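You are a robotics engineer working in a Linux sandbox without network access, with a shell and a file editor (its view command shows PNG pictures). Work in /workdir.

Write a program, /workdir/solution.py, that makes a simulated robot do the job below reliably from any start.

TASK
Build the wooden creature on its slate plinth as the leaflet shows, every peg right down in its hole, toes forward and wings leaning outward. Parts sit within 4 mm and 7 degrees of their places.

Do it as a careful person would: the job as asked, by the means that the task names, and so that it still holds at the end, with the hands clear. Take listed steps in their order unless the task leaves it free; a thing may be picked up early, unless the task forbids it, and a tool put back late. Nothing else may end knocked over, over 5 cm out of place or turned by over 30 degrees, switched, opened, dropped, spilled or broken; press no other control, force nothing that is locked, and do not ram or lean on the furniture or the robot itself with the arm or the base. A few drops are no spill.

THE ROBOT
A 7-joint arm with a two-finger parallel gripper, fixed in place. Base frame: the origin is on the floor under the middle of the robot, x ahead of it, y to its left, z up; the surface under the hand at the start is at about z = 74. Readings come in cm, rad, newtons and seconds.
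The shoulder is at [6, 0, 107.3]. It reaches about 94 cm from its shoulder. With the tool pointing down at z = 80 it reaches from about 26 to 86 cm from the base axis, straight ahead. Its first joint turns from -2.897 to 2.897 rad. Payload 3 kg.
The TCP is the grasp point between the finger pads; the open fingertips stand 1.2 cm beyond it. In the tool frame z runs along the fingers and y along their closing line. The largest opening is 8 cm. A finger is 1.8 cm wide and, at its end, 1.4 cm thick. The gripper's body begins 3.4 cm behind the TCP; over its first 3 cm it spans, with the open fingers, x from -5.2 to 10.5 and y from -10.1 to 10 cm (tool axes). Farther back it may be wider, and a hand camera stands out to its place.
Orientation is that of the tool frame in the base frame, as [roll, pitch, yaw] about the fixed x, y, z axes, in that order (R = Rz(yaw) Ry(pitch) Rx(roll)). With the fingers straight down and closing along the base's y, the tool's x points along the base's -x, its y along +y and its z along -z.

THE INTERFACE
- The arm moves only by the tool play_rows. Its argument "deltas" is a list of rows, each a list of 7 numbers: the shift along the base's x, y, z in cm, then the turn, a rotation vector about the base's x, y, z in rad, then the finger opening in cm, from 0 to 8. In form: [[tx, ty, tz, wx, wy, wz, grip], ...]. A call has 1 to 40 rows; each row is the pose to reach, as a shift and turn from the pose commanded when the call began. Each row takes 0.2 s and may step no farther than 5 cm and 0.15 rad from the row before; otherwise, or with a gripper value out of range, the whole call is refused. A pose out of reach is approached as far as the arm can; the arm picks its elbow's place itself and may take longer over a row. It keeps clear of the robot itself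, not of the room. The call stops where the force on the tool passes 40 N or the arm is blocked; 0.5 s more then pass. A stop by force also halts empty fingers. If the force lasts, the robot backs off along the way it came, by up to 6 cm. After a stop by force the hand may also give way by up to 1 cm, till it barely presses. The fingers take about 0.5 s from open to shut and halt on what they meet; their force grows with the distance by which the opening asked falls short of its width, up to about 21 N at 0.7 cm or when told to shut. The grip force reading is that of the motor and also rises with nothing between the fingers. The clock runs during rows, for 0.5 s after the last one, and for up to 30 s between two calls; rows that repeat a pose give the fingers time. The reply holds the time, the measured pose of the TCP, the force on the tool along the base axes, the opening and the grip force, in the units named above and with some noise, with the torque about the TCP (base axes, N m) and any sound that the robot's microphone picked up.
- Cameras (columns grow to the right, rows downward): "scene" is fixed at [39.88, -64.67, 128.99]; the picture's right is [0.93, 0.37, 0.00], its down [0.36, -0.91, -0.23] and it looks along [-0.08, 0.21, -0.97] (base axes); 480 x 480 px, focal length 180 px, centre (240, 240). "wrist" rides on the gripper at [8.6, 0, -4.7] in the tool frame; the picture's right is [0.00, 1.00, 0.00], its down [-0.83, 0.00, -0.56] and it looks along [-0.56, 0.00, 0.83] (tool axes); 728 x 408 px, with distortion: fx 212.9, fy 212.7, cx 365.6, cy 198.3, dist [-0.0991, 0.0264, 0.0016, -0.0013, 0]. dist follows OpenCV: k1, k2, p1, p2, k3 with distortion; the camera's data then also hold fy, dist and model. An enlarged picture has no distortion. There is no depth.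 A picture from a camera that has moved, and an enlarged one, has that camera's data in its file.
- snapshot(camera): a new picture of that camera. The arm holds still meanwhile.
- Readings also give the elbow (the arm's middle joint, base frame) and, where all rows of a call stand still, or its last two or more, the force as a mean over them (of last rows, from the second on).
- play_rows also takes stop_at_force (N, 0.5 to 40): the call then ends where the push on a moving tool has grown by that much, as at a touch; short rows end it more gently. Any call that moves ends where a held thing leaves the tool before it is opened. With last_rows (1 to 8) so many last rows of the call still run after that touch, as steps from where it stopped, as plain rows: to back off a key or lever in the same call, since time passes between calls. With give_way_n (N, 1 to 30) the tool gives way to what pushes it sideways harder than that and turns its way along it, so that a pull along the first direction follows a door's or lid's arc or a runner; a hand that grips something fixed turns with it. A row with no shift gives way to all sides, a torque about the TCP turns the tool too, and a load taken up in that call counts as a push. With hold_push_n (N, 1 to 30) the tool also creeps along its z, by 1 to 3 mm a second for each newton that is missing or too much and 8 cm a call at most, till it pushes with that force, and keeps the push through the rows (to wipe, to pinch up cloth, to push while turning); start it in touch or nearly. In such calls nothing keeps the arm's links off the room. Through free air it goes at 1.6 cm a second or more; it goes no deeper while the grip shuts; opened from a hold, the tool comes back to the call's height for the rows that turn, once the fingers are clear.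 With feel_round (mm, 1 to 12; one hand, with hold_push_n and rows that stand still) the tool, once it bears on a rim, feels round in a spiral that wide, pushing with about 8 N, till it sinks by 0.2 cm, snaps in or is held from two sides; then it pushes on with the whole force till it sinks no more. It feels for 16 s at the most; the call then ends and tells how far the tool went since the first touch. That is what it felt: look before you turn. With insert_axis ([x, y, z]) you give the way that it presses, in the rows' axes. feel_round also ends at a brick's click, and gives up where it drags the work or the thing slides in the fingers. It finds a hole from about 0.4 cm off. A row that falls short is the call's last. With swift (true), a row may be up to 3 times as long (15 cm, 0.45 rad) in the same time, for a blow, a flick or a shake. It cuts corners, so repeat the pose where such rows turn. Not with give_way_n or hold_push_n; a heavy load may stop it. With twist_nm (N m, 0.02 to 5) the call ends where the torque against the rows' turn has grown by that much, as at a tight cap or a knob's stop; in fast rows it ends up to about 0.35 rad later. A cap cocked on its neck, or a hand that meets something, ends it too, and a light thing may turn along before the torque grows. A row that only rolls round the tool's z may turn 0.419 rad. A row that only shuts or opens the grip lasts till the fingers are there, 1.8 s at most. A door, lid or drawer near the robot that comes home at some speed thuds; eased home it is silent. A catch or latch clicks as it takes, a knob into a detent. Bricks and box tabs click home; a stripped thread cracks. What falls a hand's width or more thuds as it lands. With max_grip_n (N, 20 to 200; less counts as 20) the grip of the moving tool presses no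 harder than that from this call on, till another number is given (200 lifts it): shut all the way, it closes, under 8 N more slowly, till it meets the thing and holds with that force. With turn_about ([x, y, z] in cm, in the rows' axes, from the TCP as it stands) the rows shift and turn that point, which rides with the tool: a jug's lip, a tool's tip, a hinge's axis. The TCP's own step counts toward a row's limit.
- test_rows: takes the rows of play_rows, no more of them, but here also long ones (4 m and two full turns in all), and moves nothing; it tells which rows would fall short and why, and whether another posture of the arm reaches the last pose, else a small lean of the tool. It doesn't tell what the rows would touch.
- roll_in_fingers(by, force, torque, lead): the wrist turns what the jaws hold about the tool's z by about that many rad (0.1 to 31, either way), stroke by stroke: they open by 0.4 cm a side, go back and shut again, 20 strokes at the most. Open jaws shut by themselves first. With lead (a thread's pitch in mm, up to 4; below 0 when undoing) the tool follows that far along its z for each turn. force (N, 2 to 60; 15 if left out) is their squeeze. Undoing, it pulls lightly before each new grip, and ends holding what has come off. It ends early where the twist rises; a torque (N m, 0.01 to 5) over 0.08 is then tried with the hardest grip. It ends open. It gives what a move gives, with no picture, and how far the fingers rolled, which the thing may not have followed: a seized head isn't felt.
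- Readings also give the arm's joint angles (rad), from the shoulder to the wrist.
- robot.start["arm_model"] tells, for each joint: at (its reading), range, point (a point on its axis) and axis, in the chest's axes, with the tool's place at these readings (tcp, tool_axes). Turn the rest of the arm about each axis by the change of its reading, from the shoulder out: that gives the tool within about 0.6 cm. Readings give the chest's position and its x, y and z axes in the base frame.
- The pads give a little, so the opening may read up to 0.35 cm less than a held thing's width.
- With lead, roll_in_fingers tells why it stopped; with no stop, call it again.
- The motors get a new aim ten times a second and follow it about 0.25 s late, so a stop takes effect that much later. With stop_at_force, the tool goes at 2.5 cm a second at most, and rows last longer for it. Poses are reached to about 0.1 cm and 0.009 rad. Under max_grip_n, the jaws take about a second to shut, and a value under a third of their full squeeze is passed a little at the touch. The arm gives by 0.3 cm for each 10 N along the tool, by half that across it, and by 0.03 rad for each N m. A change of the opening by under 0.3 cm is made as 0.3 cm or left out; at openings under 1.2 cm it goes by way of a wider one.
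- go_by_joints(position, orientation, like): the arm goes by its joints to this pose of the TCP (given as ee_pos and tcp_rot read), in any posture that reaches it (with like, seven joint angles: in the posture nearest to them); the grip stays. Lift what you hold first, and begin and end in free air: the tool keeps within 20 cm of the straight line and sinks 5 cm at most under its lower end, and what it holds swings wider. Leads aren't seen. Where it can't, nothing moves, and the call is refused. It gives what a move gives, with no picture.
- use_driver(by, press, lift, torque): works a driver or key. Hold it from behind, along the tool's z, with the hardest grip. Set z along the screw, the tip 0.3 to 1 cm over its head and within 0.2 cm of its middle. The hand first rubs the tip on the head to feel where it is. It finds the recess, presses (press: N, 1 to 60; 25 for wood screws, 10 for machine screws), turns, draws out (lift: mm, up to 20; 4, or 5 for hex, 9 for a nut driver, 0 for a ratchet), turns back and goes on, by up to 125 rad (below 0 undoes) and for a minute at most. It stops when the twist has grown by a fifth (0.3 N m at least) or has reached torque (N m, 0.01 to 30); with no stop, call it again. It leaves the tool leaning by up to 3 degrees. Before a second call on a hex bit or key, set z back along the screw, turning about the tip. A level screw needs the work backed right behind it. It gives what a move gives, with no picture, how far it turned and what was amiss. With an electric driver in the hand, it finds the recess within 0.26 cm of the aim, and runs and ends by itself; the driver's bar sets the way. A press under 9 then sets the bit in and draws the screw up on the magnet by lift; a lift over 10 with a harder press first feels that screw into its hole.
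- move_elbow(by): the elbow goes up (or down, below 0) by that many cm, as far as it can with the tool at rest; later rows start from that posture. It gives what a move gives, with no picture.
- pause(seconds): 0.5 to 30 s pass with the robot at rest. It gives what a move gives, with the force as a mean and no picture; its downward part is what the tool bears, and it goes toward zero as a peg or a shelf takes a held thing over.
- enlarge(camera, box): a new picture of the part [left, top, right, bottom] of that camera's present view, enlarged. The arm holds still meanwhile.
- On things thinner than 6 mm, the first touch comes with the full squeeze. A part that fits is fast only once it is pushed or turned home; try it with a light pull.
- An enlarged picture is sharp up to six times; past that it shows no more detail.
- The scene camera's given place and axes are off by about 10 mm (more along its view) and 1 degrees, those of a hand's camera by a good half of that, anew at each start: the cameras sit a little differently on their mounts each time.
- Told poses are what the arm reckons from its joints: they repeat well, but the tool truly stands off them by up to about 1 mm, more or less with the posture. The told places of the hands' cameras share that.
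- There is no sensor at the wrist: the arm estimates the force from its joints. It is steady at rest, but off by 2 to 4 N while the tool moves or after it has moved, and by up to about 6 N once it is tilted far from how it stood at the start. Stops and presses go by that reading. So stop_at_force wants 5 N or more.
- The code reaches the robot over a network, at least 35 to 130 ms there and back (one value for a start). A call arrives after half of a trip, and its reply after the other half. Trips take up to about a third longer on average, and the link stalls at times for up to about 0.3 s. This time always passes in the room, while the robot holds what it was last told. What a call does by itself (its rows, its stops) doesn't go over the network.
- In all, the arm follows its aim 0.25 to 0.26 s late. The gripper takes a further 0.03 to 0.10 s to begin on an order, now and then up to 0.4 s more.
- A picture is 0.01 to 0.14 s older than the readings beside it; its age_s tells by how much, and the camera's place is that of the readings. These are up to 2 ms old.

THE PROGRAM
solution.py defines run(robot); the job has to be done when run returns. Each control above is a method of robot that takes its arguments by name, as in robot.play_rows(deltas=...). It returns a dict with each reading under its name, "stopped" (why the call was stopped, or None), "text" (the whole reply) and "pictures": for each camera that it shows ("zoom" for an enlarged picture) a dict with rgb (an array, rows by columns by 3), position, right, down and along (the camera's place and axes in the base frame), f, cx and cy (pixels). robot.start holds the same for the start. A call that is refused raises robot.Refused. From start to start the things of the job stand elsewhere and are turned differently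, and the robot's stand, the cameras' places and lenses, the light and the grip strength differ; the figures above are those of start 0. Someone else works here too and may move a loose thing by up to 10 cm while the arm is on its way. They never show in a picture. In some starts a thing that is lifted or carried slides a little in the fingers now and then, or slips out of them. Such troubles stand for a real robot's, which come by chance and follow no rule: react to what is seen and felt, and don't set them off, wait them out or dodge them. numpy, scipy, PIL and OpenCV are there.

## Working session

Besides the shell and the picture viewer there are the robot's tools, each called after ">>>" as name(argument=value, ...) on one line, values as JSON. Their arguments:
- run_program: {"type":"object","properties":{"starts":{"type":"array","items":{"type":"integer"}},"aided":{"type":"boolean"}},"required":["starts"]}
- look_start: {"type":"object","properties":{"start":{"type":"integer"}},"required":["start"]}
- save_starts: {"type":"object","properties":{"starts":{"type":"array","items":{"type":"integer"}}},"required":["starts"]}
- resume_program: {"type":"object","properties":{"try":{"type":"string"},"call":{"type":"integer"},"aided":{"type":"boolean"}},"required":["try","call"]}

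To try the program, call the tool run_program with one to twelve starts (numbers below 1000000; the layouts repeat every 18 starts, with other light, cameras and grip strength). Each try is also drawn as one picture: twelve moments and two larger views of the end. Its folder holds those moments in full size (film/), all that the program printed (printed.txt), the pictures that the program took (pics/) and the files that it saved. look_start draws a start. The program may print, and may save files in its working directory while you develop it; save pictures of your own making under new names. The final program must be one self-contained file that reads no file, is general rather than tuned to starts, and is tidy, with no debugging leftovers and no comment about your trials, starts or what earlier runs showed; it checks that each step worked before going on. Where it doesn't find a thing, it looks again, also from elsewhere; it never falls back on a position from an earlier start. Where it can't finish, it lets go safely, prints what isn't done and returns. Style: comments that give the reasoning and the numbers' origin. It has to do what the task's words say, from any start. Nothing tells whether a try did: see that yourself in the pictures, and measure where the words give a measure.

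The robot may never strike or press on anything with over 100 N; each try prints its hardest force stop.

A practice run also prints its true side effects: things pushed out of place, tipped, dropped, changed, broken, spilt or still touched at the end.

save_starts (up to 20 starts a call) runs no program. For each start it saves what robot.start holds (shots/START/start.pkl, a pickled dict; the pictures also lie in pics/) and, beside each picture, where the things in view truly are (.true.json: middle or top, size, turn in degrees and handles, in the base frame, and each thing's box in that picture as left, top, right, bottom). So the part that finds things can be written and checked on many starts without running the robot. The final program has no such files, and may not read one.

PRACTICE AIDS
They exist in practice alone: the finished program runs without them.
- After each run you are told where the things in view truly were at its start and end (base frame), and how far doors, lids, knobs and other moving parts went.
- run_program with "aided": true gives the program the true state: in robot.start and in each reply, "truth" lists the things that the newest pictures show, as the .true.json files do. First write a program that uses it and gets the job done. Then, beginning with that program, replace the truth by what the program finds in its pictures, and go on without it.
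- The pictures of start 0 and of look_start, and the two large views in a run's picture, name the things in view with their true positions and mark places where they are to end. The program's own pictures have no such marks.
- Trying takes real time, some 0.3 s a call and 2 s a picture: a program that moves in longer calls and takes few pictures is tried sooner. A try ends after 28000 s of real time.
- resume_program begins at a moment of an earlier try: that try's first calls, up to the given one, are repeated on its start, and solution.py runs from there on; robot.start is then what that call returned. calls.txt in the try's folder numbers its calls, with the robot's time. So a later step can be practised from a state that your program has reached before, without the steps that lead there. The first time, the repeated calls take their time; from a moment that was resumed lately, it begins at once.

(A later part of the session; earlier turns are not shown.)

View /workdir/dev/t.png

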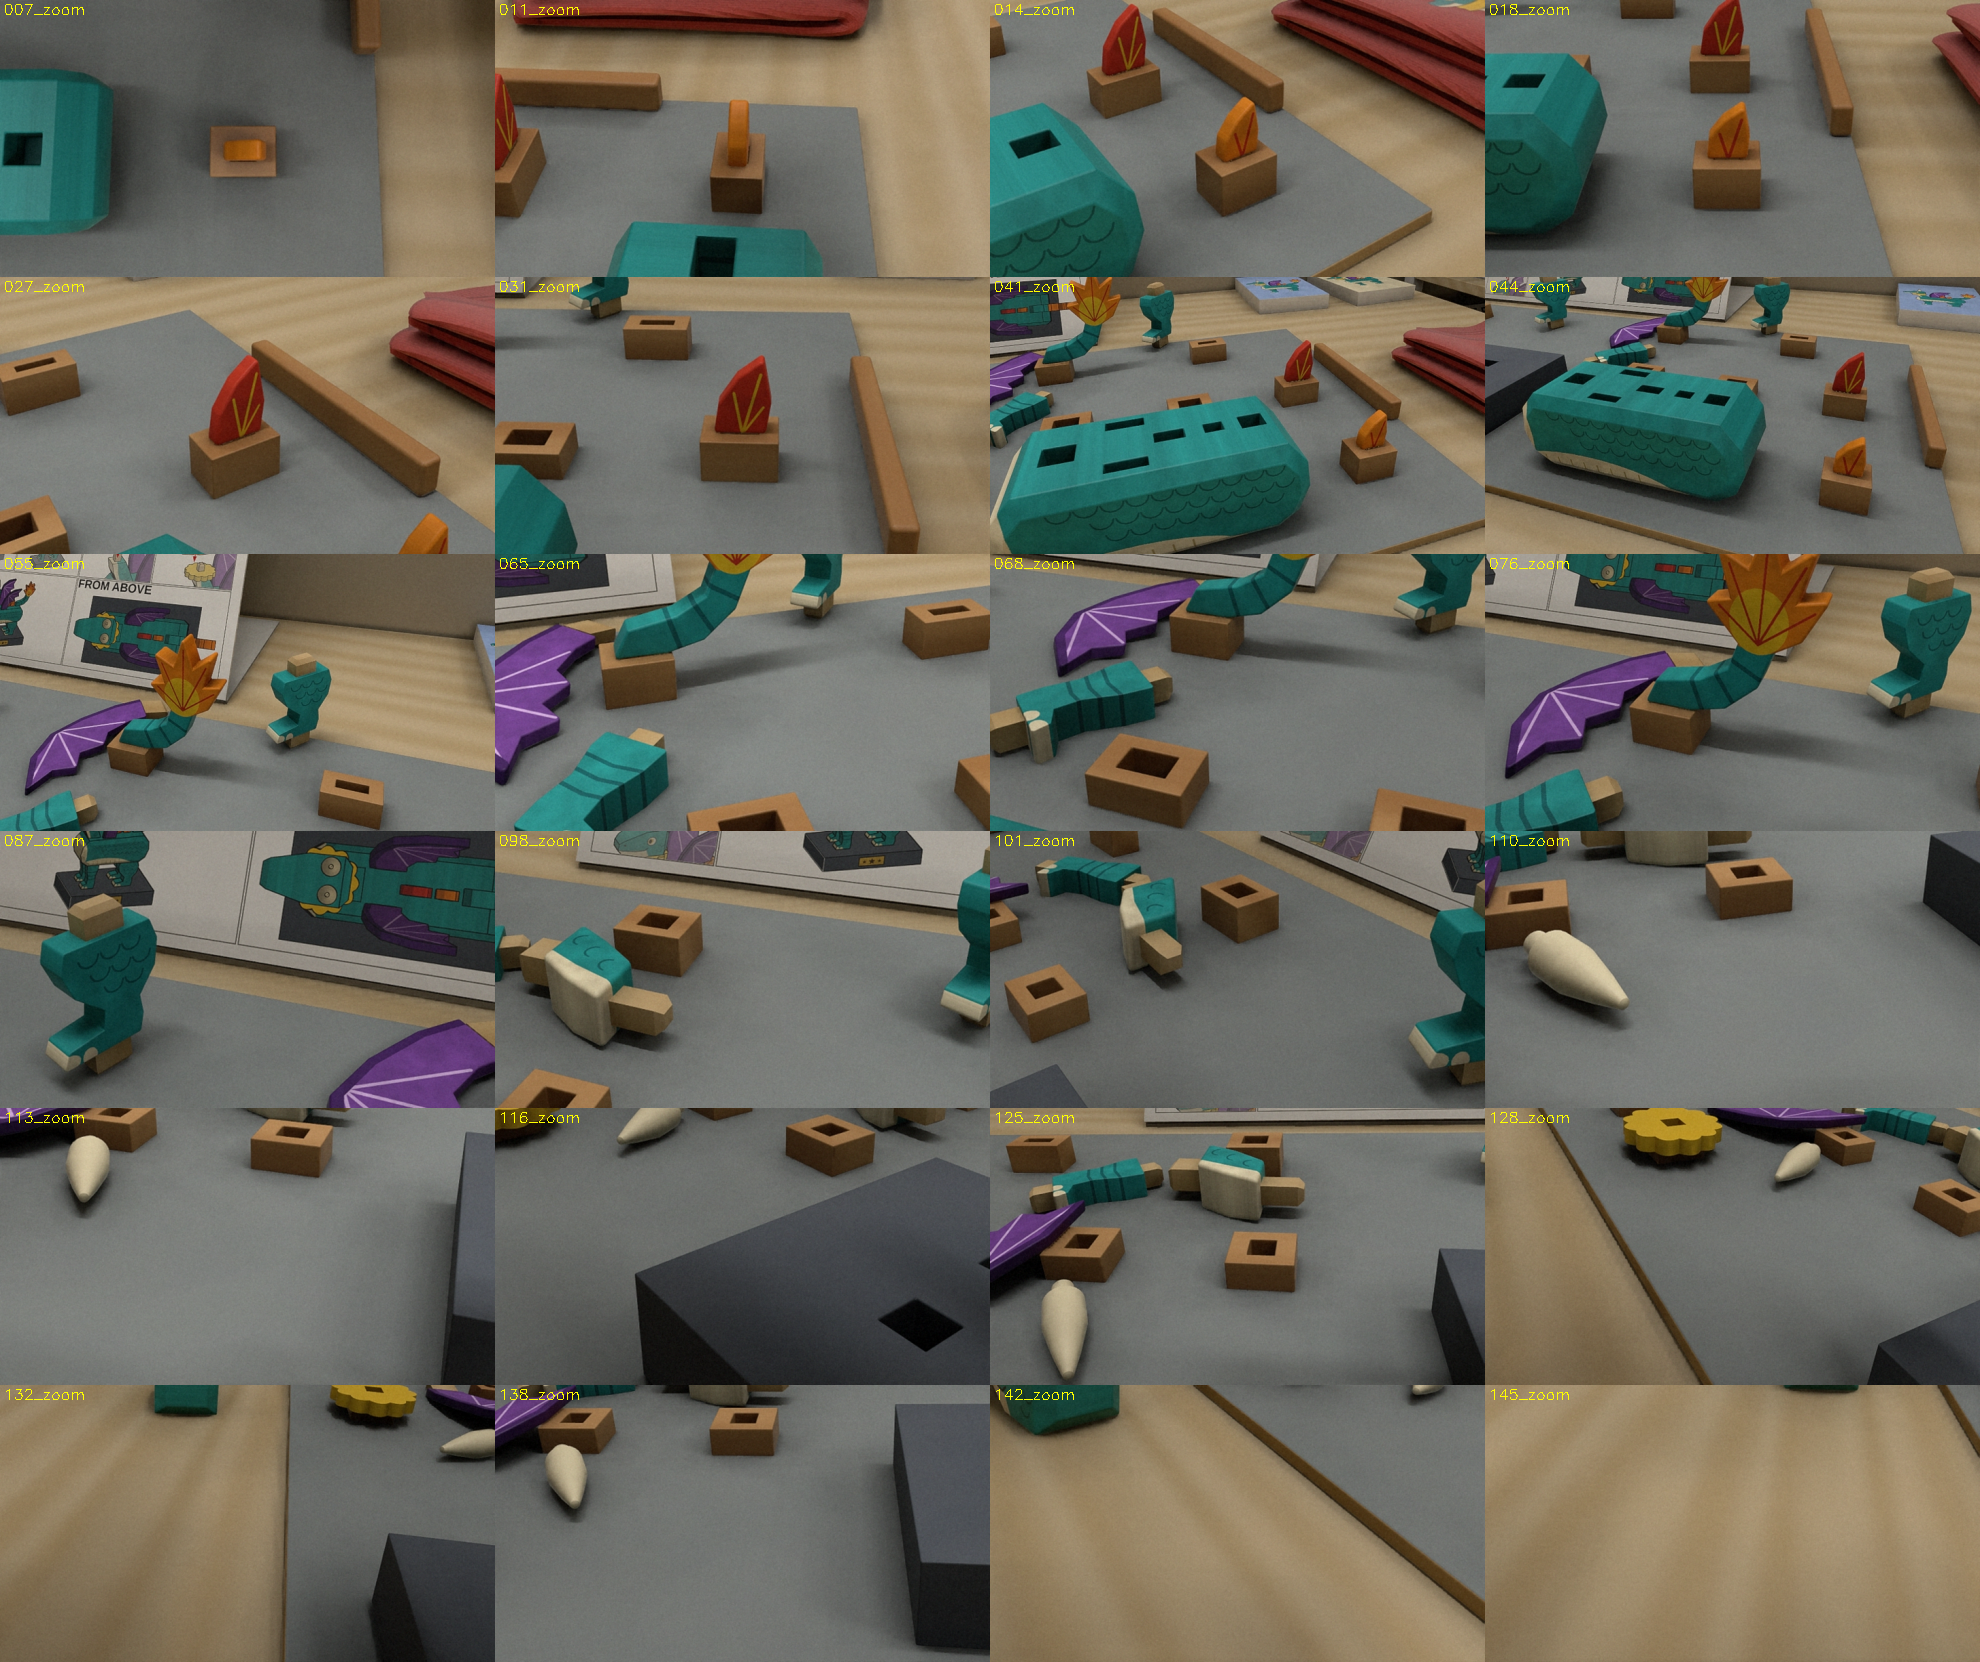

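```bash
cd /workdir; cat > dev/base.py <<'E'
import numpy as np, pickle
from scipy.spatial.transform import Rotation as Rot
def rpy(r): return Rot.from_euler('xyz',r).as_matrix()
def Rz(a): return Rot.from_rotvec([0,0,a]).as_matrix()
def Ry(a): return Rot.from_rotvec([0,a,0]).as_matrix()
def Rx(a): return Rot.from_rotvec([a,0,0]).as_matrix()
DOWN=np.diag([-1.,1,-1])
def skew(a): return np.array([[0,-a[2],a[1]],[a[2],0,-a[0]],[-a[1],a[0],0]])
class Kin:
    def __init__(s,st):
        m=st['arm_model']; C=np.array(st['chest axes']).T; c=np.array(st['chest position'])
        s.at=np.array(m['at']); s.lo,s.hi=np.array(m['range']).T
        s.pt=np.array(m['point'])@C.T+c; s.ax=np.array(m['axis'])@C.T; s.ax/=np.linalg.norm(s.ax,axis=1)[:,None]
        s.p0=C@m['tcp']+c; s.R0=Rot.from_matrix(C@np.array(m['tool_axes']).T).as_matrix(); s.K=np.array([skew(a) for a in s.ax])
    def fk(s,q):
        q=np.atleast_2d(q); n=len(q); R=np.tile(np.eye(3),(n,1,1)); t=np.zeros((n,3)); P=[];A=[]
        for i in range(7):
            P.append(R@s.pt[i]+t); A.append(R@s.ax[i])
            d=(q[:,i]-s.at[i])[:,None,None]
            R=R@(np.eye(3)+np.sin(d)*s.K[i]+(1-np.cos(d))*(s.K[i]@s.K[i])); t=P[-1]-R@s.pt[i]
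        return R@s.p0+t,R@s.R0,np.stack(P,1),np.stack(A,1)
    def solve(s,p,R,q,it=60):
        q=q.copy(); lo,hi=s.lo+.08,s.hi-.08
        for k in range(it):
            pp,RR,P,A=s.fk(q)
            e=np.c_[(p-pp)/30,Rot.from_matrix(R@RR.transpose(0,2,1)).as_rotvec()]
            J=np.concatenate([np.cross(A,pp[:,None]-P)/30,A],2).transpose(0,2,1)
            Ji=J.transpose(0,2,1)@np.linalg.inv(J@J.transpose(0,2,1)+1e-3*np.eye(6))
            z=(np.maximum(0,lo+.4-q)-np.maximum(0,q-hi+.4))*.8; z[:,2]-=.1*q[:,2]
            if k>it-8: z*=0
            dq=(Ji@(e-(J@z[...,None])[...,0])[...,None])[...,0]+z
            dq*=np.minimum(1,.5/np.abs(dq).max(1).clip(1e-9))[:,None]
            q=np.clip(q+dq,lo,hi)
        return q,np.linalg.norm(e,axis=1),P
    def ik(s,p,R,qc=None):
        a=np.arctan2(p[1],p[0]-6)
        S=np.array([[a+.3*np.sign(q5),.5,-.3*np.sign(q5),1.7,q5,q6,q7] for q5,q6 in((0,.9),(1.3,.9),(-1.3,.9),(2.4,.6),(-2.4,.6)) for q7 in(-2.8,-.8,1.2)])
        q,e,P=s.solve(np.array(p),R,S)
        c=(np.maximum(0,s.lo+.5-q)**2+np.maximum(0,q-s.hi+.5)**2).sum(1)*10+.3*q[:,2]**2+.1*q[:,4]**2+1e3*(e>.004)
        if qc is not None: c+=.03*((q-qc)**2).sum(1)
        k=c.argmin(); return q[k] if c[k]<1e3 else None
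class Arm:
    def __init__(s,robot):
        s.r=robot; s.kin=Kin(robot.start); s.g=8.; s.log=[]; s.sync(robot.start)
    def sync(s,r): s.last=r; s.p=np.array(r['ee_pos']); s.R=rpy(r['tcp_rot']); s.q=np.array(r['joint angles'])
    def go(s,p=None,R=None,g=None,v=4.,w=0.13,hold=1,**kw):
        p=s.p if p is None else np.array(p,float); R=s.R if R is None else R; g=s.g if g is None else g
        d=p-s.p; rv=Rot.from_matrix(R@s.R.T).as_rotvec()
        n=max(1,int(np.ceil(max(np.linalg.norm(d)/v,np.linalg.norm(rv)/w))))
        if n+hold>40:
            s.go(s.p+d/2,Rot.from_rotvec(rv/2).as_matrix()@s.R,g,v,w,0,**kw); return s.go(p,R,g,v,w,hold,**kw)
        rows=[[*(d*k/n),*(rv*k/n),g] for k in range(1,n+1)]
        rows+= [rows[-1]]*hold
        r=s.r.play_rows(deltas=[[float(x) for x in row] for row in rows],**kw); s.g=g; s.sync(r)
        if r['stopped'] or np.linalg.norm(s.p-p)>.4: print('STOP',r['stopped'],r['text'][-300:] if not r['stopped'] else '')
        else: s.p,s.R=p,R
        return r
    def jgo(s,p,R,q=None):
        q=s.kin.ik(p,R,s.q) if q is None else q
        if q is None: print('no ik'); return None
        try: r=s.r.go_by_joints(position=[float(x) for x in p],orientation=[float(x) for x in Rot.from_matrix(R).as_euler('xyz')],like=[float(x) for x in q])
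        except s.r.Refused as e: print('REFUSED',e); return None
        t0=s.last['t']; s.sync(r); print('jgo',round(r['t']-t0,1),np.round(s.p-p,2),np.round(s.q-q,2),np.round(q,2),r['stopped']); s.p,s.R=np.array(p,float),R; return r
    def snap(s,box=None,cam='wrist',tag=None):
        r=s.r.snapshot(camera=cam) if box is None else s.r.enlarge(camera=cam,box=[float(b) for b in box])
        r['tag']=tag; s.log.append(r); return r
    def save(s): pickle.dump(s.log,open('log.pkl','wb'))
CP=np.array([8.6,0,-4.7]); CA=np.array([-.56,0,.828])
def view(a,t,d,az,el,zooms=(2.5,),off=0.15,tag=None):
    """camera looks at t from distance d; az: heading of view, el: tilt of the line of sight from straight down"""
    R=Rz(az)@Ry(np.arcsin(.56)-el-off)@DOWN
    al=Rz(az)@np.array([np.sin(el),0,-np.cos(el)])
    p=np.array(t)-d*al-R@CP
    q=a.kin.ik(p,R,a.q)
    if q is None: print(tag,az,el,'no ik'); return
    if a.p[2]<93: a.go([a.p[0],a.p[1],94])
    if a.jgo([p[0],p[1],max(p[2],94)],R,q) is None: return
    a.go(p,R)
    for z in zooms:
        if z==1: r=a.snap(tag=(tag,az,el))
        else:
            cy=198.3-212.7*np.tan(off)
            r=a.snap([365.6-364/z,max(0,cy-204/z),365.6+364/z,max(0,cy-204/z)+408/z],tag=(tag,az,el))
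def scene_box(pic,t,half):
    v=np.array(t)-pic['position']; z=v@pic['along']; u=pic['cx']+pic['f']*(v@pic['right'])/z; w=pic['cy']+pic['f']*(v@pic['down'])/z; h=pic['f']*half/z
    return [max(0,u-h),max(0,w-h),min(480,u+h),min(480,w+h)]
E
cat dev/base.py > solution.py; cat >> solution.py <<'E'
def run(robot):
    a=Arm(robot)
    sc=robot.start['pictures']['scene']
    p=np.array([42,28,118.])
    v=p-sc['position']; v/=np.linalg.norm(v)
    # tool y along the line of sight, then tool x along it, both ways
    for name,R in (('y',None),('x',None),('-y',None),('-x',None)):
        z=np.array([0,0,-1.]); z-=v*(z@v); z/=np.linalg.norm(z)
        if name[-1]=='y': y=v*(1 if name=='y' else -1); x=np.cross(y,z)
        else: x=v*(1 if name=='x' else -1); y=np.cross(z,x)
        R=np.c_[x,y,z]
        if a.jgo(p,R) is None: continue
        a.snap(scene_box(sc,p-8*z,15),'scene',name)
        a.snap(scene_box(sc,p-2*z,7),'scene',name)
        a.go(g=0,hold=4); a.snap(scene_box(sc,p-2*z,7),'scene',name+'shut'); a.go(g=8,hold=4)
    T={'fleg':[67.7,-4.1,75.3],'hleg':[74.8,9.9,78],'body':[56,-13.6,77.1],'neck':[70.7,23.5,75.8],'tail':[75,-8.8,79.7],'red':[65,-25.1,77.1],'orange':[56,-25.6,76.6],
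     'lwing':[76,-2.6,74.9],'rwing':[64.1,34.8,75.7],'ruff':[56,32.5,75.9],'head':[44.1,33.5,75.7],'horn':[60.8,27.7,75.3]}
    for k in ['orange','red','body','tail','fleg','lwing','hleg','neck','horn','rwing','ruff','head']:
        t=T[k]; z={'body':2.8,'tail':3,'lwing':3.5,'rwing':3.5}.get(k,4.5); d=24 if k!='tail' else 26
        for az,el in [(0,0.05),(-1.5,.9),(-.6,1.1),(0.3,1.1),(1.5,.9),(3.1,.5)]:
            if az>3 and t[0]>66: continue
            view(a,t,d,az,el,(z,),tag=k)
    a.save()
E
```

```text
(no output)
```

>>> run_program(starts=[3])

```text
start 3: the program ran to its end; ended at 370 s after 263 calls; force stops 0; side effects: none; picture: runs/009_start3/film.png
truly, at the start (base frame, cm): slim front leg middle [67.7, -4.1, 75.3], turned 49.0 degrees; slim front leg middle [70.9, 30.9, 75.3], turned 29.0 degrees; big hind leg middle [74.8, 9.9, 78.0], turned -25.0 degrees; big hind leg middle [80.1, -15.8, 78.0], turned -43.0 degrees; creature body middle [56.0, -13.6, 77.1], turned -90.0 degrees; creature neck middle [70.7, 23.5, 75.8], turned -2.0 degrees; plumed tail middle [75.0, -8.8, 79.7], turned -90.0 degrees; red crest middle [65.0, -25.1, 77.1], turned -90.0 degrees; orange crest middle [56.0, -25.6, 76.6], turned -90.0 degrees; left wing middle [76.0, -2.6, 74.9], turned -138.0 degrees; right wing middle [64.1, 34.8, 75.7], turned 0.0 degrees; yellow ruff middle [56.0, 32.5, 75.9], turned -90.0 degrees; creature head middle [44.1, 33.5, 75.7], turned -77.0 degrees; cream horn middle [60.8, 27.7, 75.3], turned -61.0 degrees; cream horn middle [74.0, 47.3, 74.7], turned -58.0 degrees; slate plinth middle [58.5, 7.0, 75.9], turned -90.0 degrees
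truly, at the end (base frame, cm): creature body middle [56.0, -13.6, 77.1], turned -90.0 degrees; right wing middle [64.1, 34.8, 75.7], turned 0.0 degrees; yellow ruff middle [56.0, 32.5, 75.9], turned -90.0 degrees; creature head middle [44.1, 33.5, 75.7], turned -77.0 degrees; cream horn middle [60.8, 27.7, 75.3], turned -61.0 degrees; slate plinth middle [58.5, 7.0, 75.9], turned -90.0 degrees; model parts board middle [66.0, 7.0, 75.2], turned -90.0 degrees
5 -1.15  2.25  0.23  0.47  1.37] None
jgo 4.9 [-0.03 -0.02 -0.03] [ 0.08 -0.22 -0.07  0.01 -0.19 -0.18  0.07] [ 1.71  0.5  -1.    2.36  2.46  0.1  -1.84] None
jgo 3.1 [ 0.02 -0.03 -0.05] [ 0.05 -0.08 -0.07 -0.   -0.07  0.08  0.07] [ 0.31  0.3  -0.05  2.19  0.79  0.65 -1.87] None
jgo 1.9 [ 0.   -0.01 -0.04] [-0.02 -0.03  0.02 -0.01 -0.02  0.04  0.01] [ 0.44  0.46 -0.    1.82  0.03  0.91 -2.68] None
jgo 5.0 [ 0.04 -0.04  0.06] [ 0.02 -0.01 -0.05 -0.03  0.04  0.04 -0.01] [ 0.46  1.06 -0.01  0.77  0.18  1.68  0.44] None
jgo 2.8 [-0.02  0.03  0.07] [-0.01 -0.04 -0.01 -0.04 -0.02  0.06 -0.01] [ 1.25  1.22 -1.04  0.99  0.55  1.52  1.98] None
jgo 2.4 [-0.02  0.01  0.04] [ 0.05 -0.11 -0.06  0.   -0.05  0.09 -0.03] [ 1.62  0.74 -0.86  1.96 -0.21  0.62  1.68] None
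jgo 2.7 [-0.04  0.04 -0.03] [ 0.31 -0.12 -0.33  0.02 -0.03  0.15 -0.  ] [ 1.29  0.44 -0.63  2.51  0.13 -0.32  0.36] None
jgo 3.4 [ 0.02 -0.02  0.01] [ 0.   -0.07 -0.01 -0.   -0.05  0.06  0.06] [ 0.3   0.41  0.07  2.02  0.69  0.63 -1.69] None
jgo 2.1 [ 0.01  0.01 -0.04] [-0.   -0.02 -0.   -0.01 -0.    0.02 -0.  ] [ 0.49  0.64  0.03  1.51  0.01  1.04 -2.59] None
jgo 4.8 [ 0.01 -0.04  0.04] [ 0.01 -0.02 -0.01 -0.01  0.    0.03  0.01] [ 0.51  0.64 -0.04  1.48  0.2   1.38  0.4 ] None
jgo 3.1 [-0.03  0.04  0.  ] [ 0.   -0.05 -0.03 -0.02 -0.04  0.05 -0.01] [ 1.63  1.17 -1.23  1.5   0.67  1.4   1.87] None
jgo 2.0 [-0.02 -0.02  0.02] [ 0.1  -0.08 -0.14 -0.   -0.06  0.1  -0.02] [ 2.03  0.78 -1.13  2.22  0.07  0.57  1.57] None
jgo 4.9 [-0.01 -0.05  0.01] [ 0.09 -0.21 -0.09  0.02 -0.21 -0.17  0.09] [ 1.96  0.55 -1.06  2.38  2.42  0.04 -1.62] None
jgo 3.4 [-0.03 -0.01 -0.02] [ 0.04 -0.08 -0.06  0.   -0.07  0.06  0.08] [ 0.44  0.21 -0.04  2.31  0.84  0.57 -1.81] None
jgo 1.9 [ 0.01  0.07 -0.02] [-0.02 -0.02  0.02 -0.01 -0.01  0.03  0.01] [ 0.55  0.4  -0.    1.9   0.04  0.89 -2.58] None
jgo 4.8 [0.03 0.   0.03] [-0.   -0.03 -0.   -0.01 -0.01  0.04  0.01] [ 0.62  0.36 -0.03  1.95  0.25  1.18  0.46] None
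jgo 6.1 [ 0.02 -0.05  0.04] [-0.01 -0.07  0.02 -0.01  0.05  0.05 -0.04] [ 0.26  0.61  0.78  1.82 -0.69  1.36 -3.44] None
REFUSED it found no way there; nothing moved
jgo 5.1 [-0.04  0.04  0.04] [ 0.22 -0.24 -0.25  0.01 -0.18 -0.21  0.03] [ 2.51  0.62 -1.23  2.59  2.42 -0.01 -1.28] None
jgo 4.2 [ 0.05  0.01 -0.01] [-0.09 -0.11  0.06  0.01 -0.16  0.07  0.16] [ 0.6  -0.02 -0.03  2.64  1.01  0.43 -1.85] None
jgo 1.9 [-0.06  0.02 -0.04] [-0.11 -0.02  0.11 -0.01 -0.03  0.03  0.02] [ 0.68  0.16 -0.    2.26  0.05  0.76 -2.46] None
```

```bash
cd /workdir; grep -v '^jgo' runs/009_start3/printed.txt | cut -c1-200; python3 -c "
import pickle
L=pickle.load(open('runs/009_start3/log.pkl','rb'))
print([(i,r['tag']) for i,r in enumerate(L)])
import cv2,numpy as np
cv2.imwrite('dev/t.png',np.vstack([np.hstack([L[i*3+j]['pictures']['zoom']['rgb'][...,::-1] for i in range(4)]) for j in range(3)]))
"
```

```text
tail 0 0.05 no ik
lwing 0 0.05 no ik
hleg 0 0.05 no ik
neck 0 0.05 no ik
REFUSED it found no way there; nothing moved
[(0, 'y'), (1, 'y'), (2, 'yshut'), (3, 'x'), (4, 'x'), (5, 'xshut'), (6, '-y'), (7, '-y'), (8, '-yshut'), (9, '-x'), (10, '-x'), (11, '-xshut'), (12, ('orange', 0, 0.05)), (13, ('orange', -1.5, 0.9)), (14, ('orange', -0.6, 1.1)), (15, ('orange', 0.3, 1.1)), (16, ('orange', 1.5, 0.9)), (17, ('orange', 3.1, 0.5)), (18, ('red', 0, 0.05)), (19, ('red', -1.5, 0.9)), (20, ('red', -0.6, 1.1)), (21, ('red', 0.3, 1.1)), (22, ('red', 1.5, 0.9)), (23, ('red', 3.1, 0.5)), (24, ('body', 0, 0.05)), (25, ('body', -1.5, 0.9)), (26, ('body', -0.6, 1.1)), (27, ('body', 0.3, 1.1)), (28, ('body', 1.5, 0.9)), (29, ('body', 3.1, 0.5)), (30, ('tail', -1.5, 0.9)), (31, ('tail', -0.6, 1.1)), (32, ('tail', 0.3, 1.1)), (33, ('tail', 1.5, 0.9)), (34, ('fleg', 0, 0.05)), (35, ('fleg', -1.5, 0.9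)), (36, ('fleg', -0.6, 1.1)), (37, ('fleg', 0.3, 1.1)), (38, ('fleg', 1.5, 0.9)), (39, ('lwing', -1.5, 0.9)), (40, ('lwing', -0.6, 1.1)), (41, ('lwing', 0.3, 1.1)), (42, ('lwing', 1.5, 0.9)), (43, ('hleg', -1.5, 0.9)), (44, ('hleg', -0.6, 1.1)), (45, ('hleg', 0.3, 1.1)), (46, ('hleg', 1.5, 0.9)), (47, ('neck', -1.5, 0.9)), (48, ('neck', -0.6, 1.1)), (49, ('neck', 0.3, 1.1)), (50, ('neck', 1.5, 0.9)), (51, ('horn', 0, 0.05)), (52, ('horn', -1.5, 0.9)), (53, ('horn', -0.6, 1.1)), (54, ('horn', 0.3, 1.1)), (55, ('horn', 1.5, 0.9)), (56, ('horn', 3.1, 0.5)), (57, ('rwing', 0, 0.05)), (58, ('rwing', -1.5, 0.9)), (59, ('rwing', -0.6, 1.1)), (60, ('rwing', 0.3, 1.1)), (61, ('rwing', 1.5, 0.9)), (62, ('rwing', 3.1, 0.5)), (63, ('ruff', 0, 0.05)), (64, ('ruff', -1.5, 0.9)), (65, ('ruff', -0.6, 1.1)), (66, ('ruff', 0.3, 1.1)), (67, ('ruff', 1.5, 0.9)), (68, ('ruff', 3.1, 0.5)), (69, ('head', 0, 0.05)), (70, ('head', -1.5, 0.9)), (71, ('head', 0.3, 1.1)), (72, ('head', 1.5, 0.9)), (73, ('head', 3.1, 0.5))]
```

View /workdir/dev/t.png

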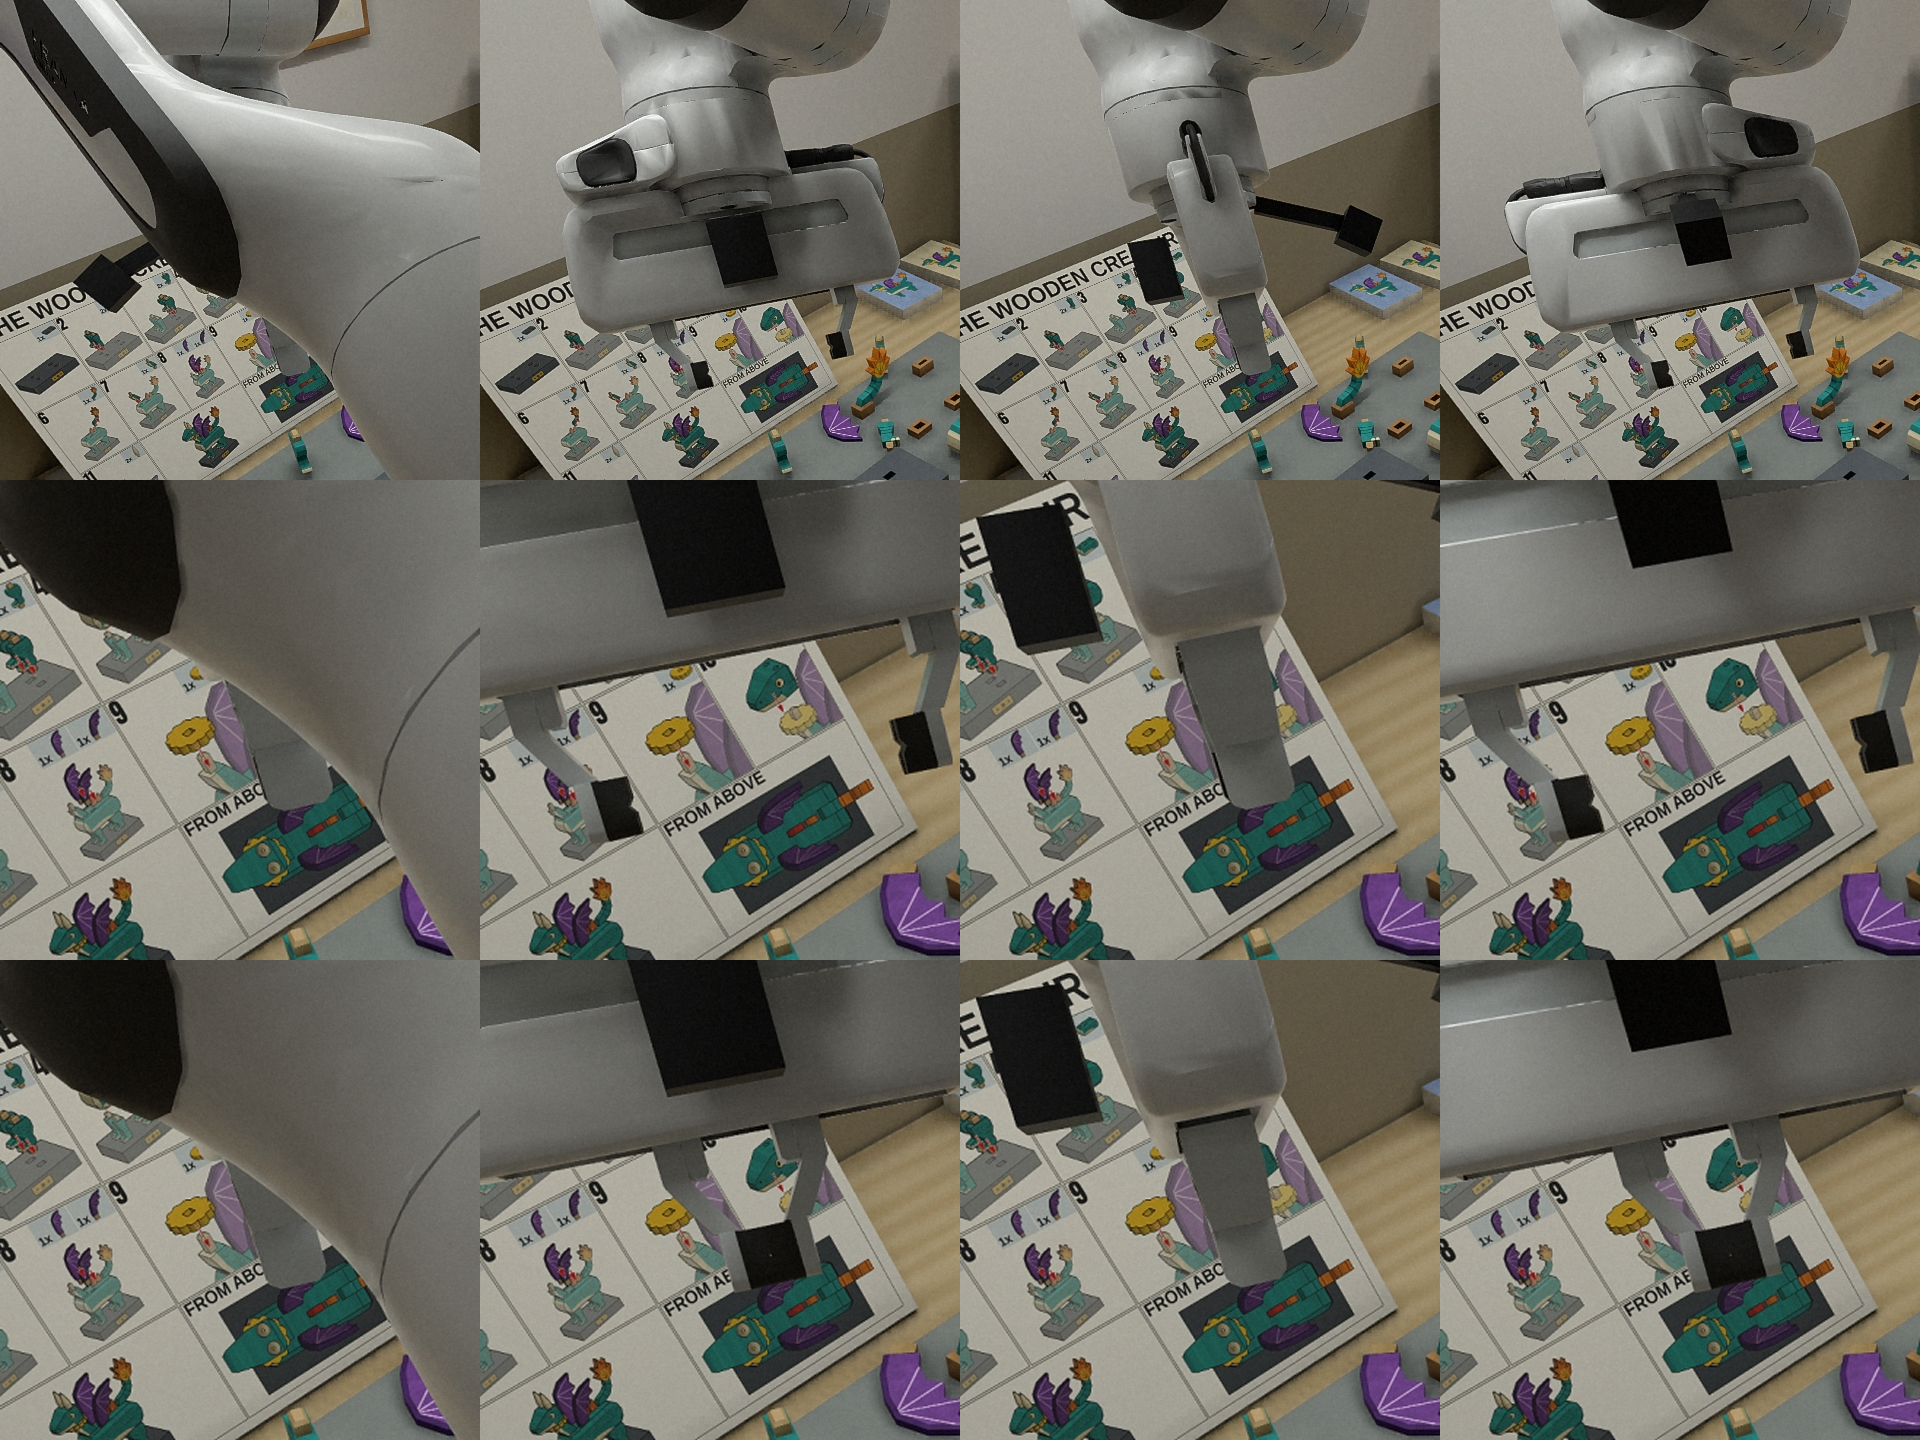

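```bash
cd /workdir; cat > dev/rect.py <<'E'
import numpy as np, cv2, pickle
from scipy.spatial.transform import Rotation as Rot
def pic_of(r): return list(r['pictures'].values())[0]
def project(pic,X):
    v=X-pic['position']; z=v@pic['along']; x=(v@pic['right'])/z; y=(v@pic['down'])/z
    if 'dist' in pic and pic['dist'] is not None:
        k1,k2,p1,p2,k3=pic['dist']; r2=x*x+y*y; s=1+k1*r2+k2*r2*r2
        x,y=x*s+2*p1*x*y+p2*(r2+2*x*x),y*s+p1*(r2+2*y*y)+2*p2*x*y
    return pic['cx']+pic['f']*x,pic['cy']+pic.get('fy',pic['f'])*y
def rect(pic,o,ex,ey,xr,yr,s=40,grid=1,off=-.5,gain=1.):
    """image of the plane o+x*ex+y*ey, y up"""
    xs=xr[0]+(np.arange(int((xr[1]-xr[0])*s))+.5)/s; ys=yr[1]-(np.arange(int((yr[1]-yr[0])*s))+.5)/s
    X=np.array(o)+xs[None,:,None]*np.array(ex)+ys[:,None,None]*np.array(ey)
    u,v=project(pic,X)
    im=cv2.remap(pic['rgb'],(u+off).astype('f4'),(v+off).astype('f4'),cv2.INTER_CUBIC)[...,::-1].copy()
    im=np.clip(im*gain,0,255).astype('u1')
    if grid:
        ov=im.copy()
        for x in np.arange(np.ceil(xr[0]/grid)*grid,xr[1],grid):
            c=int(round((x-xr[0])*s-.5)); cv2.line(ov,(c,0),(c,im.shape[0]),(255,255,255),1)
        for y in np.arange(np.ceil(yr[0]/grid)*grid,yr[1],grid):
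            c=int(round((yr[1]-y)*s-.5)); cv2.line(ov,(0,c),(im.shape[1],c),(255,255,255),1)
        im=cv2.addWeighted(im,.7,ov,.3,0)
        for x in np.arange(np.ceil(xr[0]),xr[1],max(1,grid)): cv2.putText(im,f'{x:g}',(int((x-xr[0])*s)+2,12),0,.4,(0,255,255),1)
        for y in np.arange(np.ceil(yr[0]),yr[1],max(1,grid)): cv2.putText(im,f'{y:g}',(2,int((yr[1]-y)*s)-2),0,.4,(0,255,255),1)
    return im
def tile(ims,cols):
    h=max(i.shape[0] for i in ims); w=max(i.shape[1] for i in ims); o=[]
    for i in ims:
        c=np.zeros((h,w,3),'u1'); c[:i.shape[0],:i.shape[1]]=i; o.append(c)
    while len(o)%cols: o.append(np.zeros((h,w,3),'u1'))
    return np.vstack([np.hstack(o[k:k+cols]) for k in range(0,len(o),cols)])
E
python3 - <<'E'
import sys; sys.path.insert(0,'dev')
from rect import *
L=pickle.load(open('runs/009_start3/log.pkl','rb'))
ims=[]
for i,ax,xr,yr,s in((6,0,(-9,13),(-3,19),36),(9,1,(-13,13),(-3,19),36),(7,0,(-7,6),(-3,7),60),(11,1,(-7,7),(-3,7),60)):
    r=L[i]; R=Rot.from_euler('xyz',r['tcp_rot']).as_matrix()
    ims.append(rect(pic_of(r),r['ee_pos'],R[:,ax],-R[:,2],xr,yr,s,gain=1.5))
cv2.imwrite('dev/t.png',tile(ims,2)[:1400])
E
```

```text
Traceback (most recent call last):
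  File "<stdin>", line 6, in <module>
KeyError: 'tcp_rot'
```

View /workdir/dev/t.png

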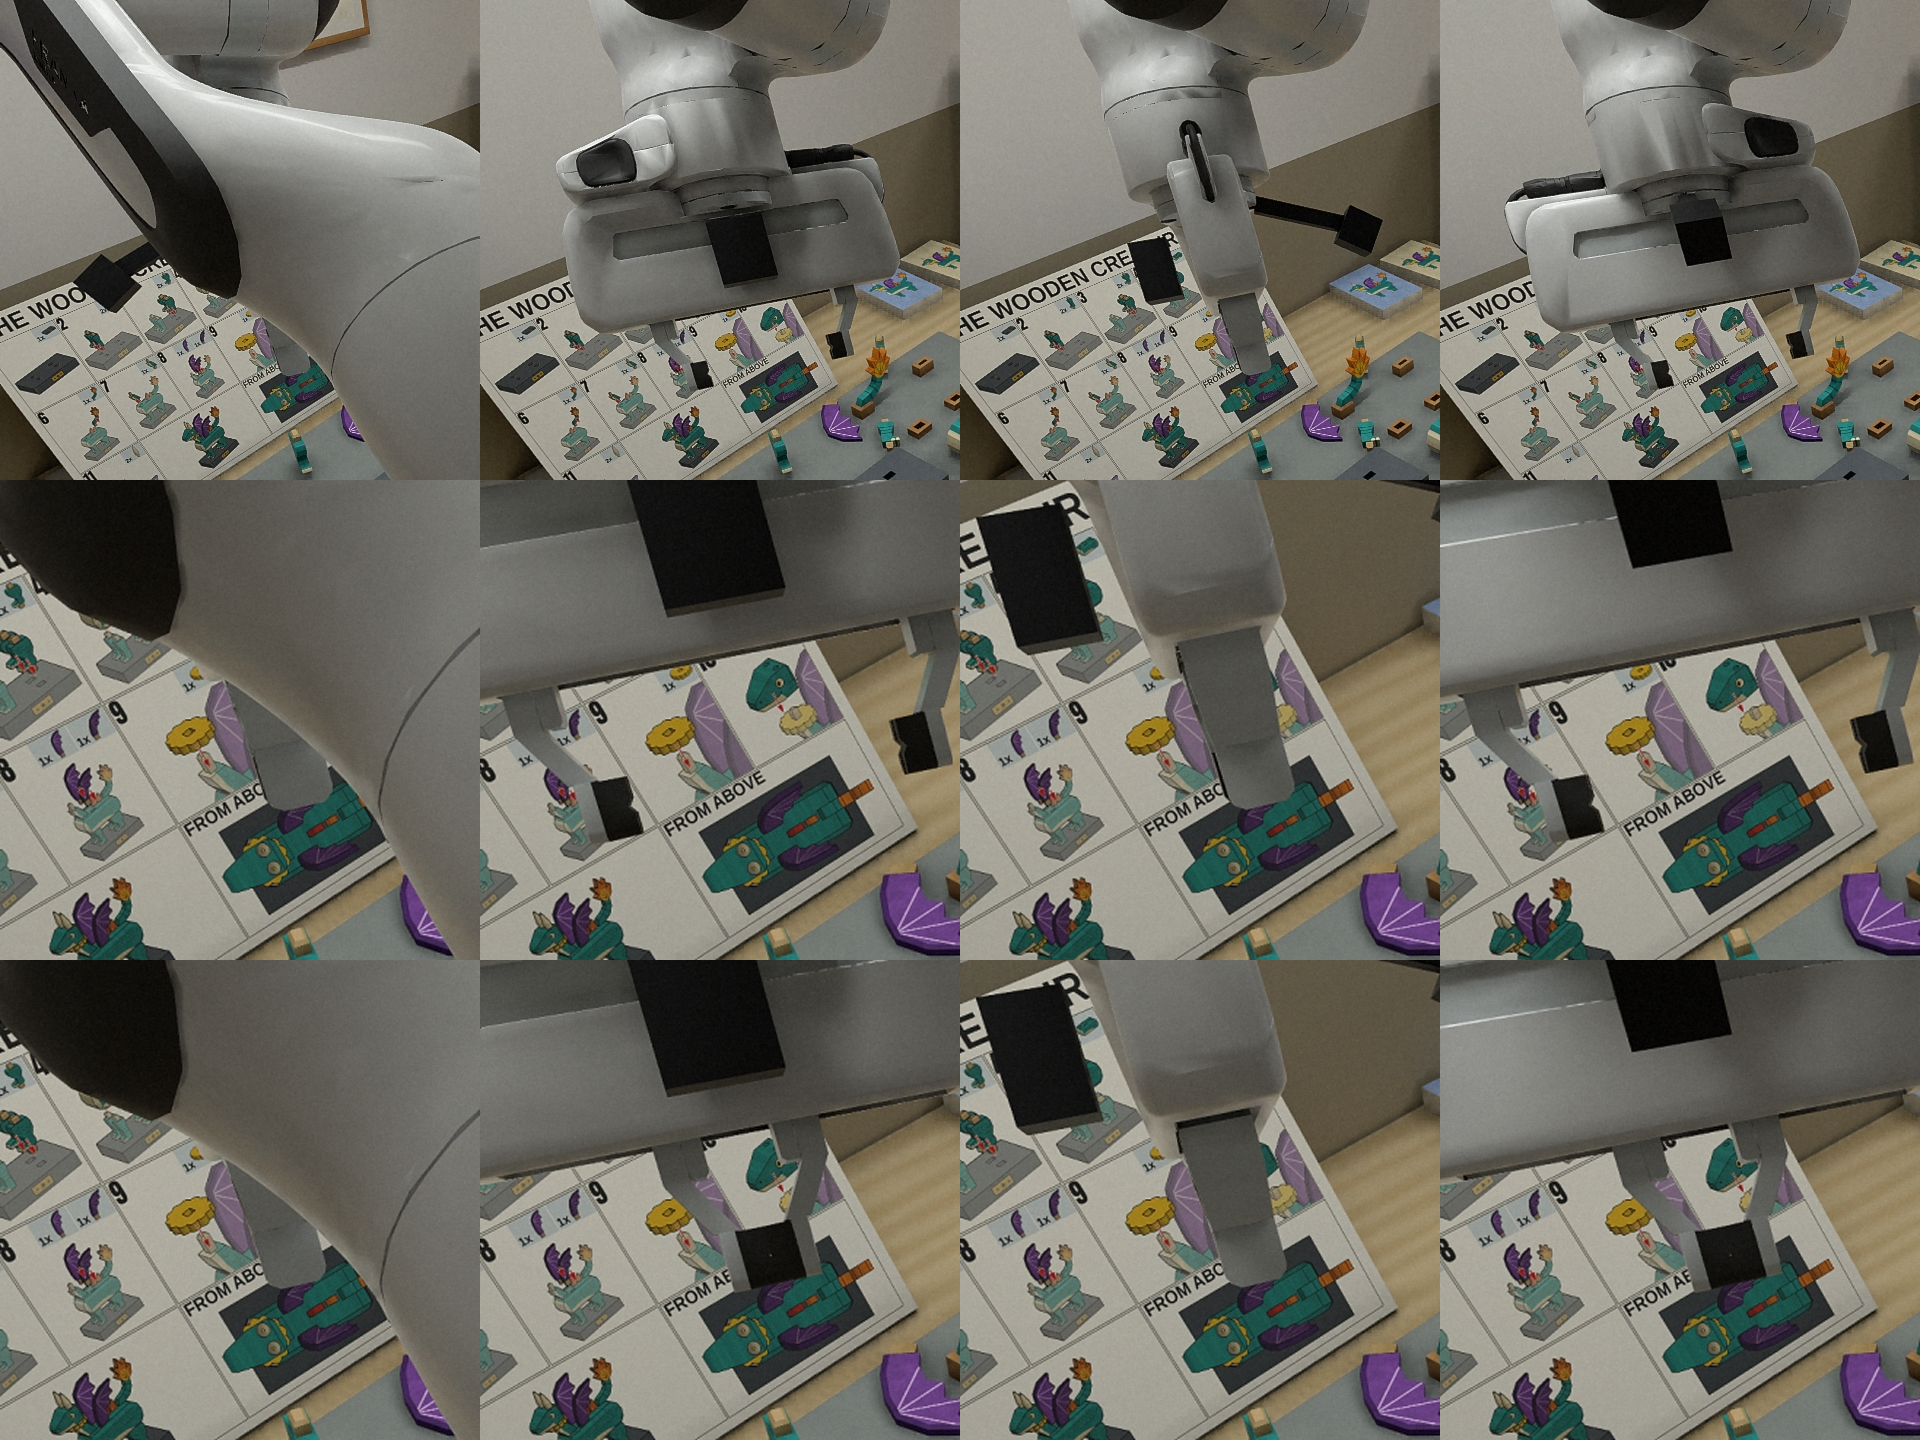

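```bash
cd /workdir; rm dev/t.png; python3 - <<'E'
import sys; sys.path.insert(0,'dev')
from rect import *
L=pickle.load(open('runs/009_start3/log.pkl','rb'))
print(L[20].keys(),L[20]['text'], {k:v for k,v in pic_of(L[20]).items() if k!='rgb'})
p=np.array([42,28,118.]); v=p-pic_of(L[0])['position']; v/=np.linalg.norm(v)
ims=[]
for i,ax,xr,yr,s in((6,0,(-9,13),(-3,17),30),(9,1,(-13,13),(-3,17),30),(7,0,(-7,6),(-3,7),50),(11,1,(-7,7),(-3,7),50)):
    r=L[i]; name=r['tag'].replace('shut','')
    z=np.array([0,0,-1.]); z-=v*(z@v); z/=np.linalg.norm(z)
    if name[-1]=='y': y=v*(1 if name=='y' else -1); x=np.cross(y,z)
    else: x=v*(1 if name=='x' else -1); y=np.cross(z,x)
    R=np.c_[x,y,z]
    ims.append(rect(pic_of(r),p,R[:,ax],-R[:,2],xr,yr,s,gain=1.5))
cv2.imwrite('dev/t.png',tile(ims,2)[:1100])
E
```

```text
dict_keys(['stopped', 'text', '4.37 times; it has an f, cx and cy of its own', 'pictures', 'tag']) 4.37 times; it has an f, cx and cy of its own {'position': array([ 47.27, -12.95,  87.9 ]), 'right': array([0.5659, 0.8245, 0.0014]), 'down': array([ 0.2596, -0.1798,  0.9489]), 'along': array([ 0.7826, -0.5365, -0.3157]), 'f': 931.2, 'cx': 363.3, 'cy': 349.9, 'age_s': 0.124}
```

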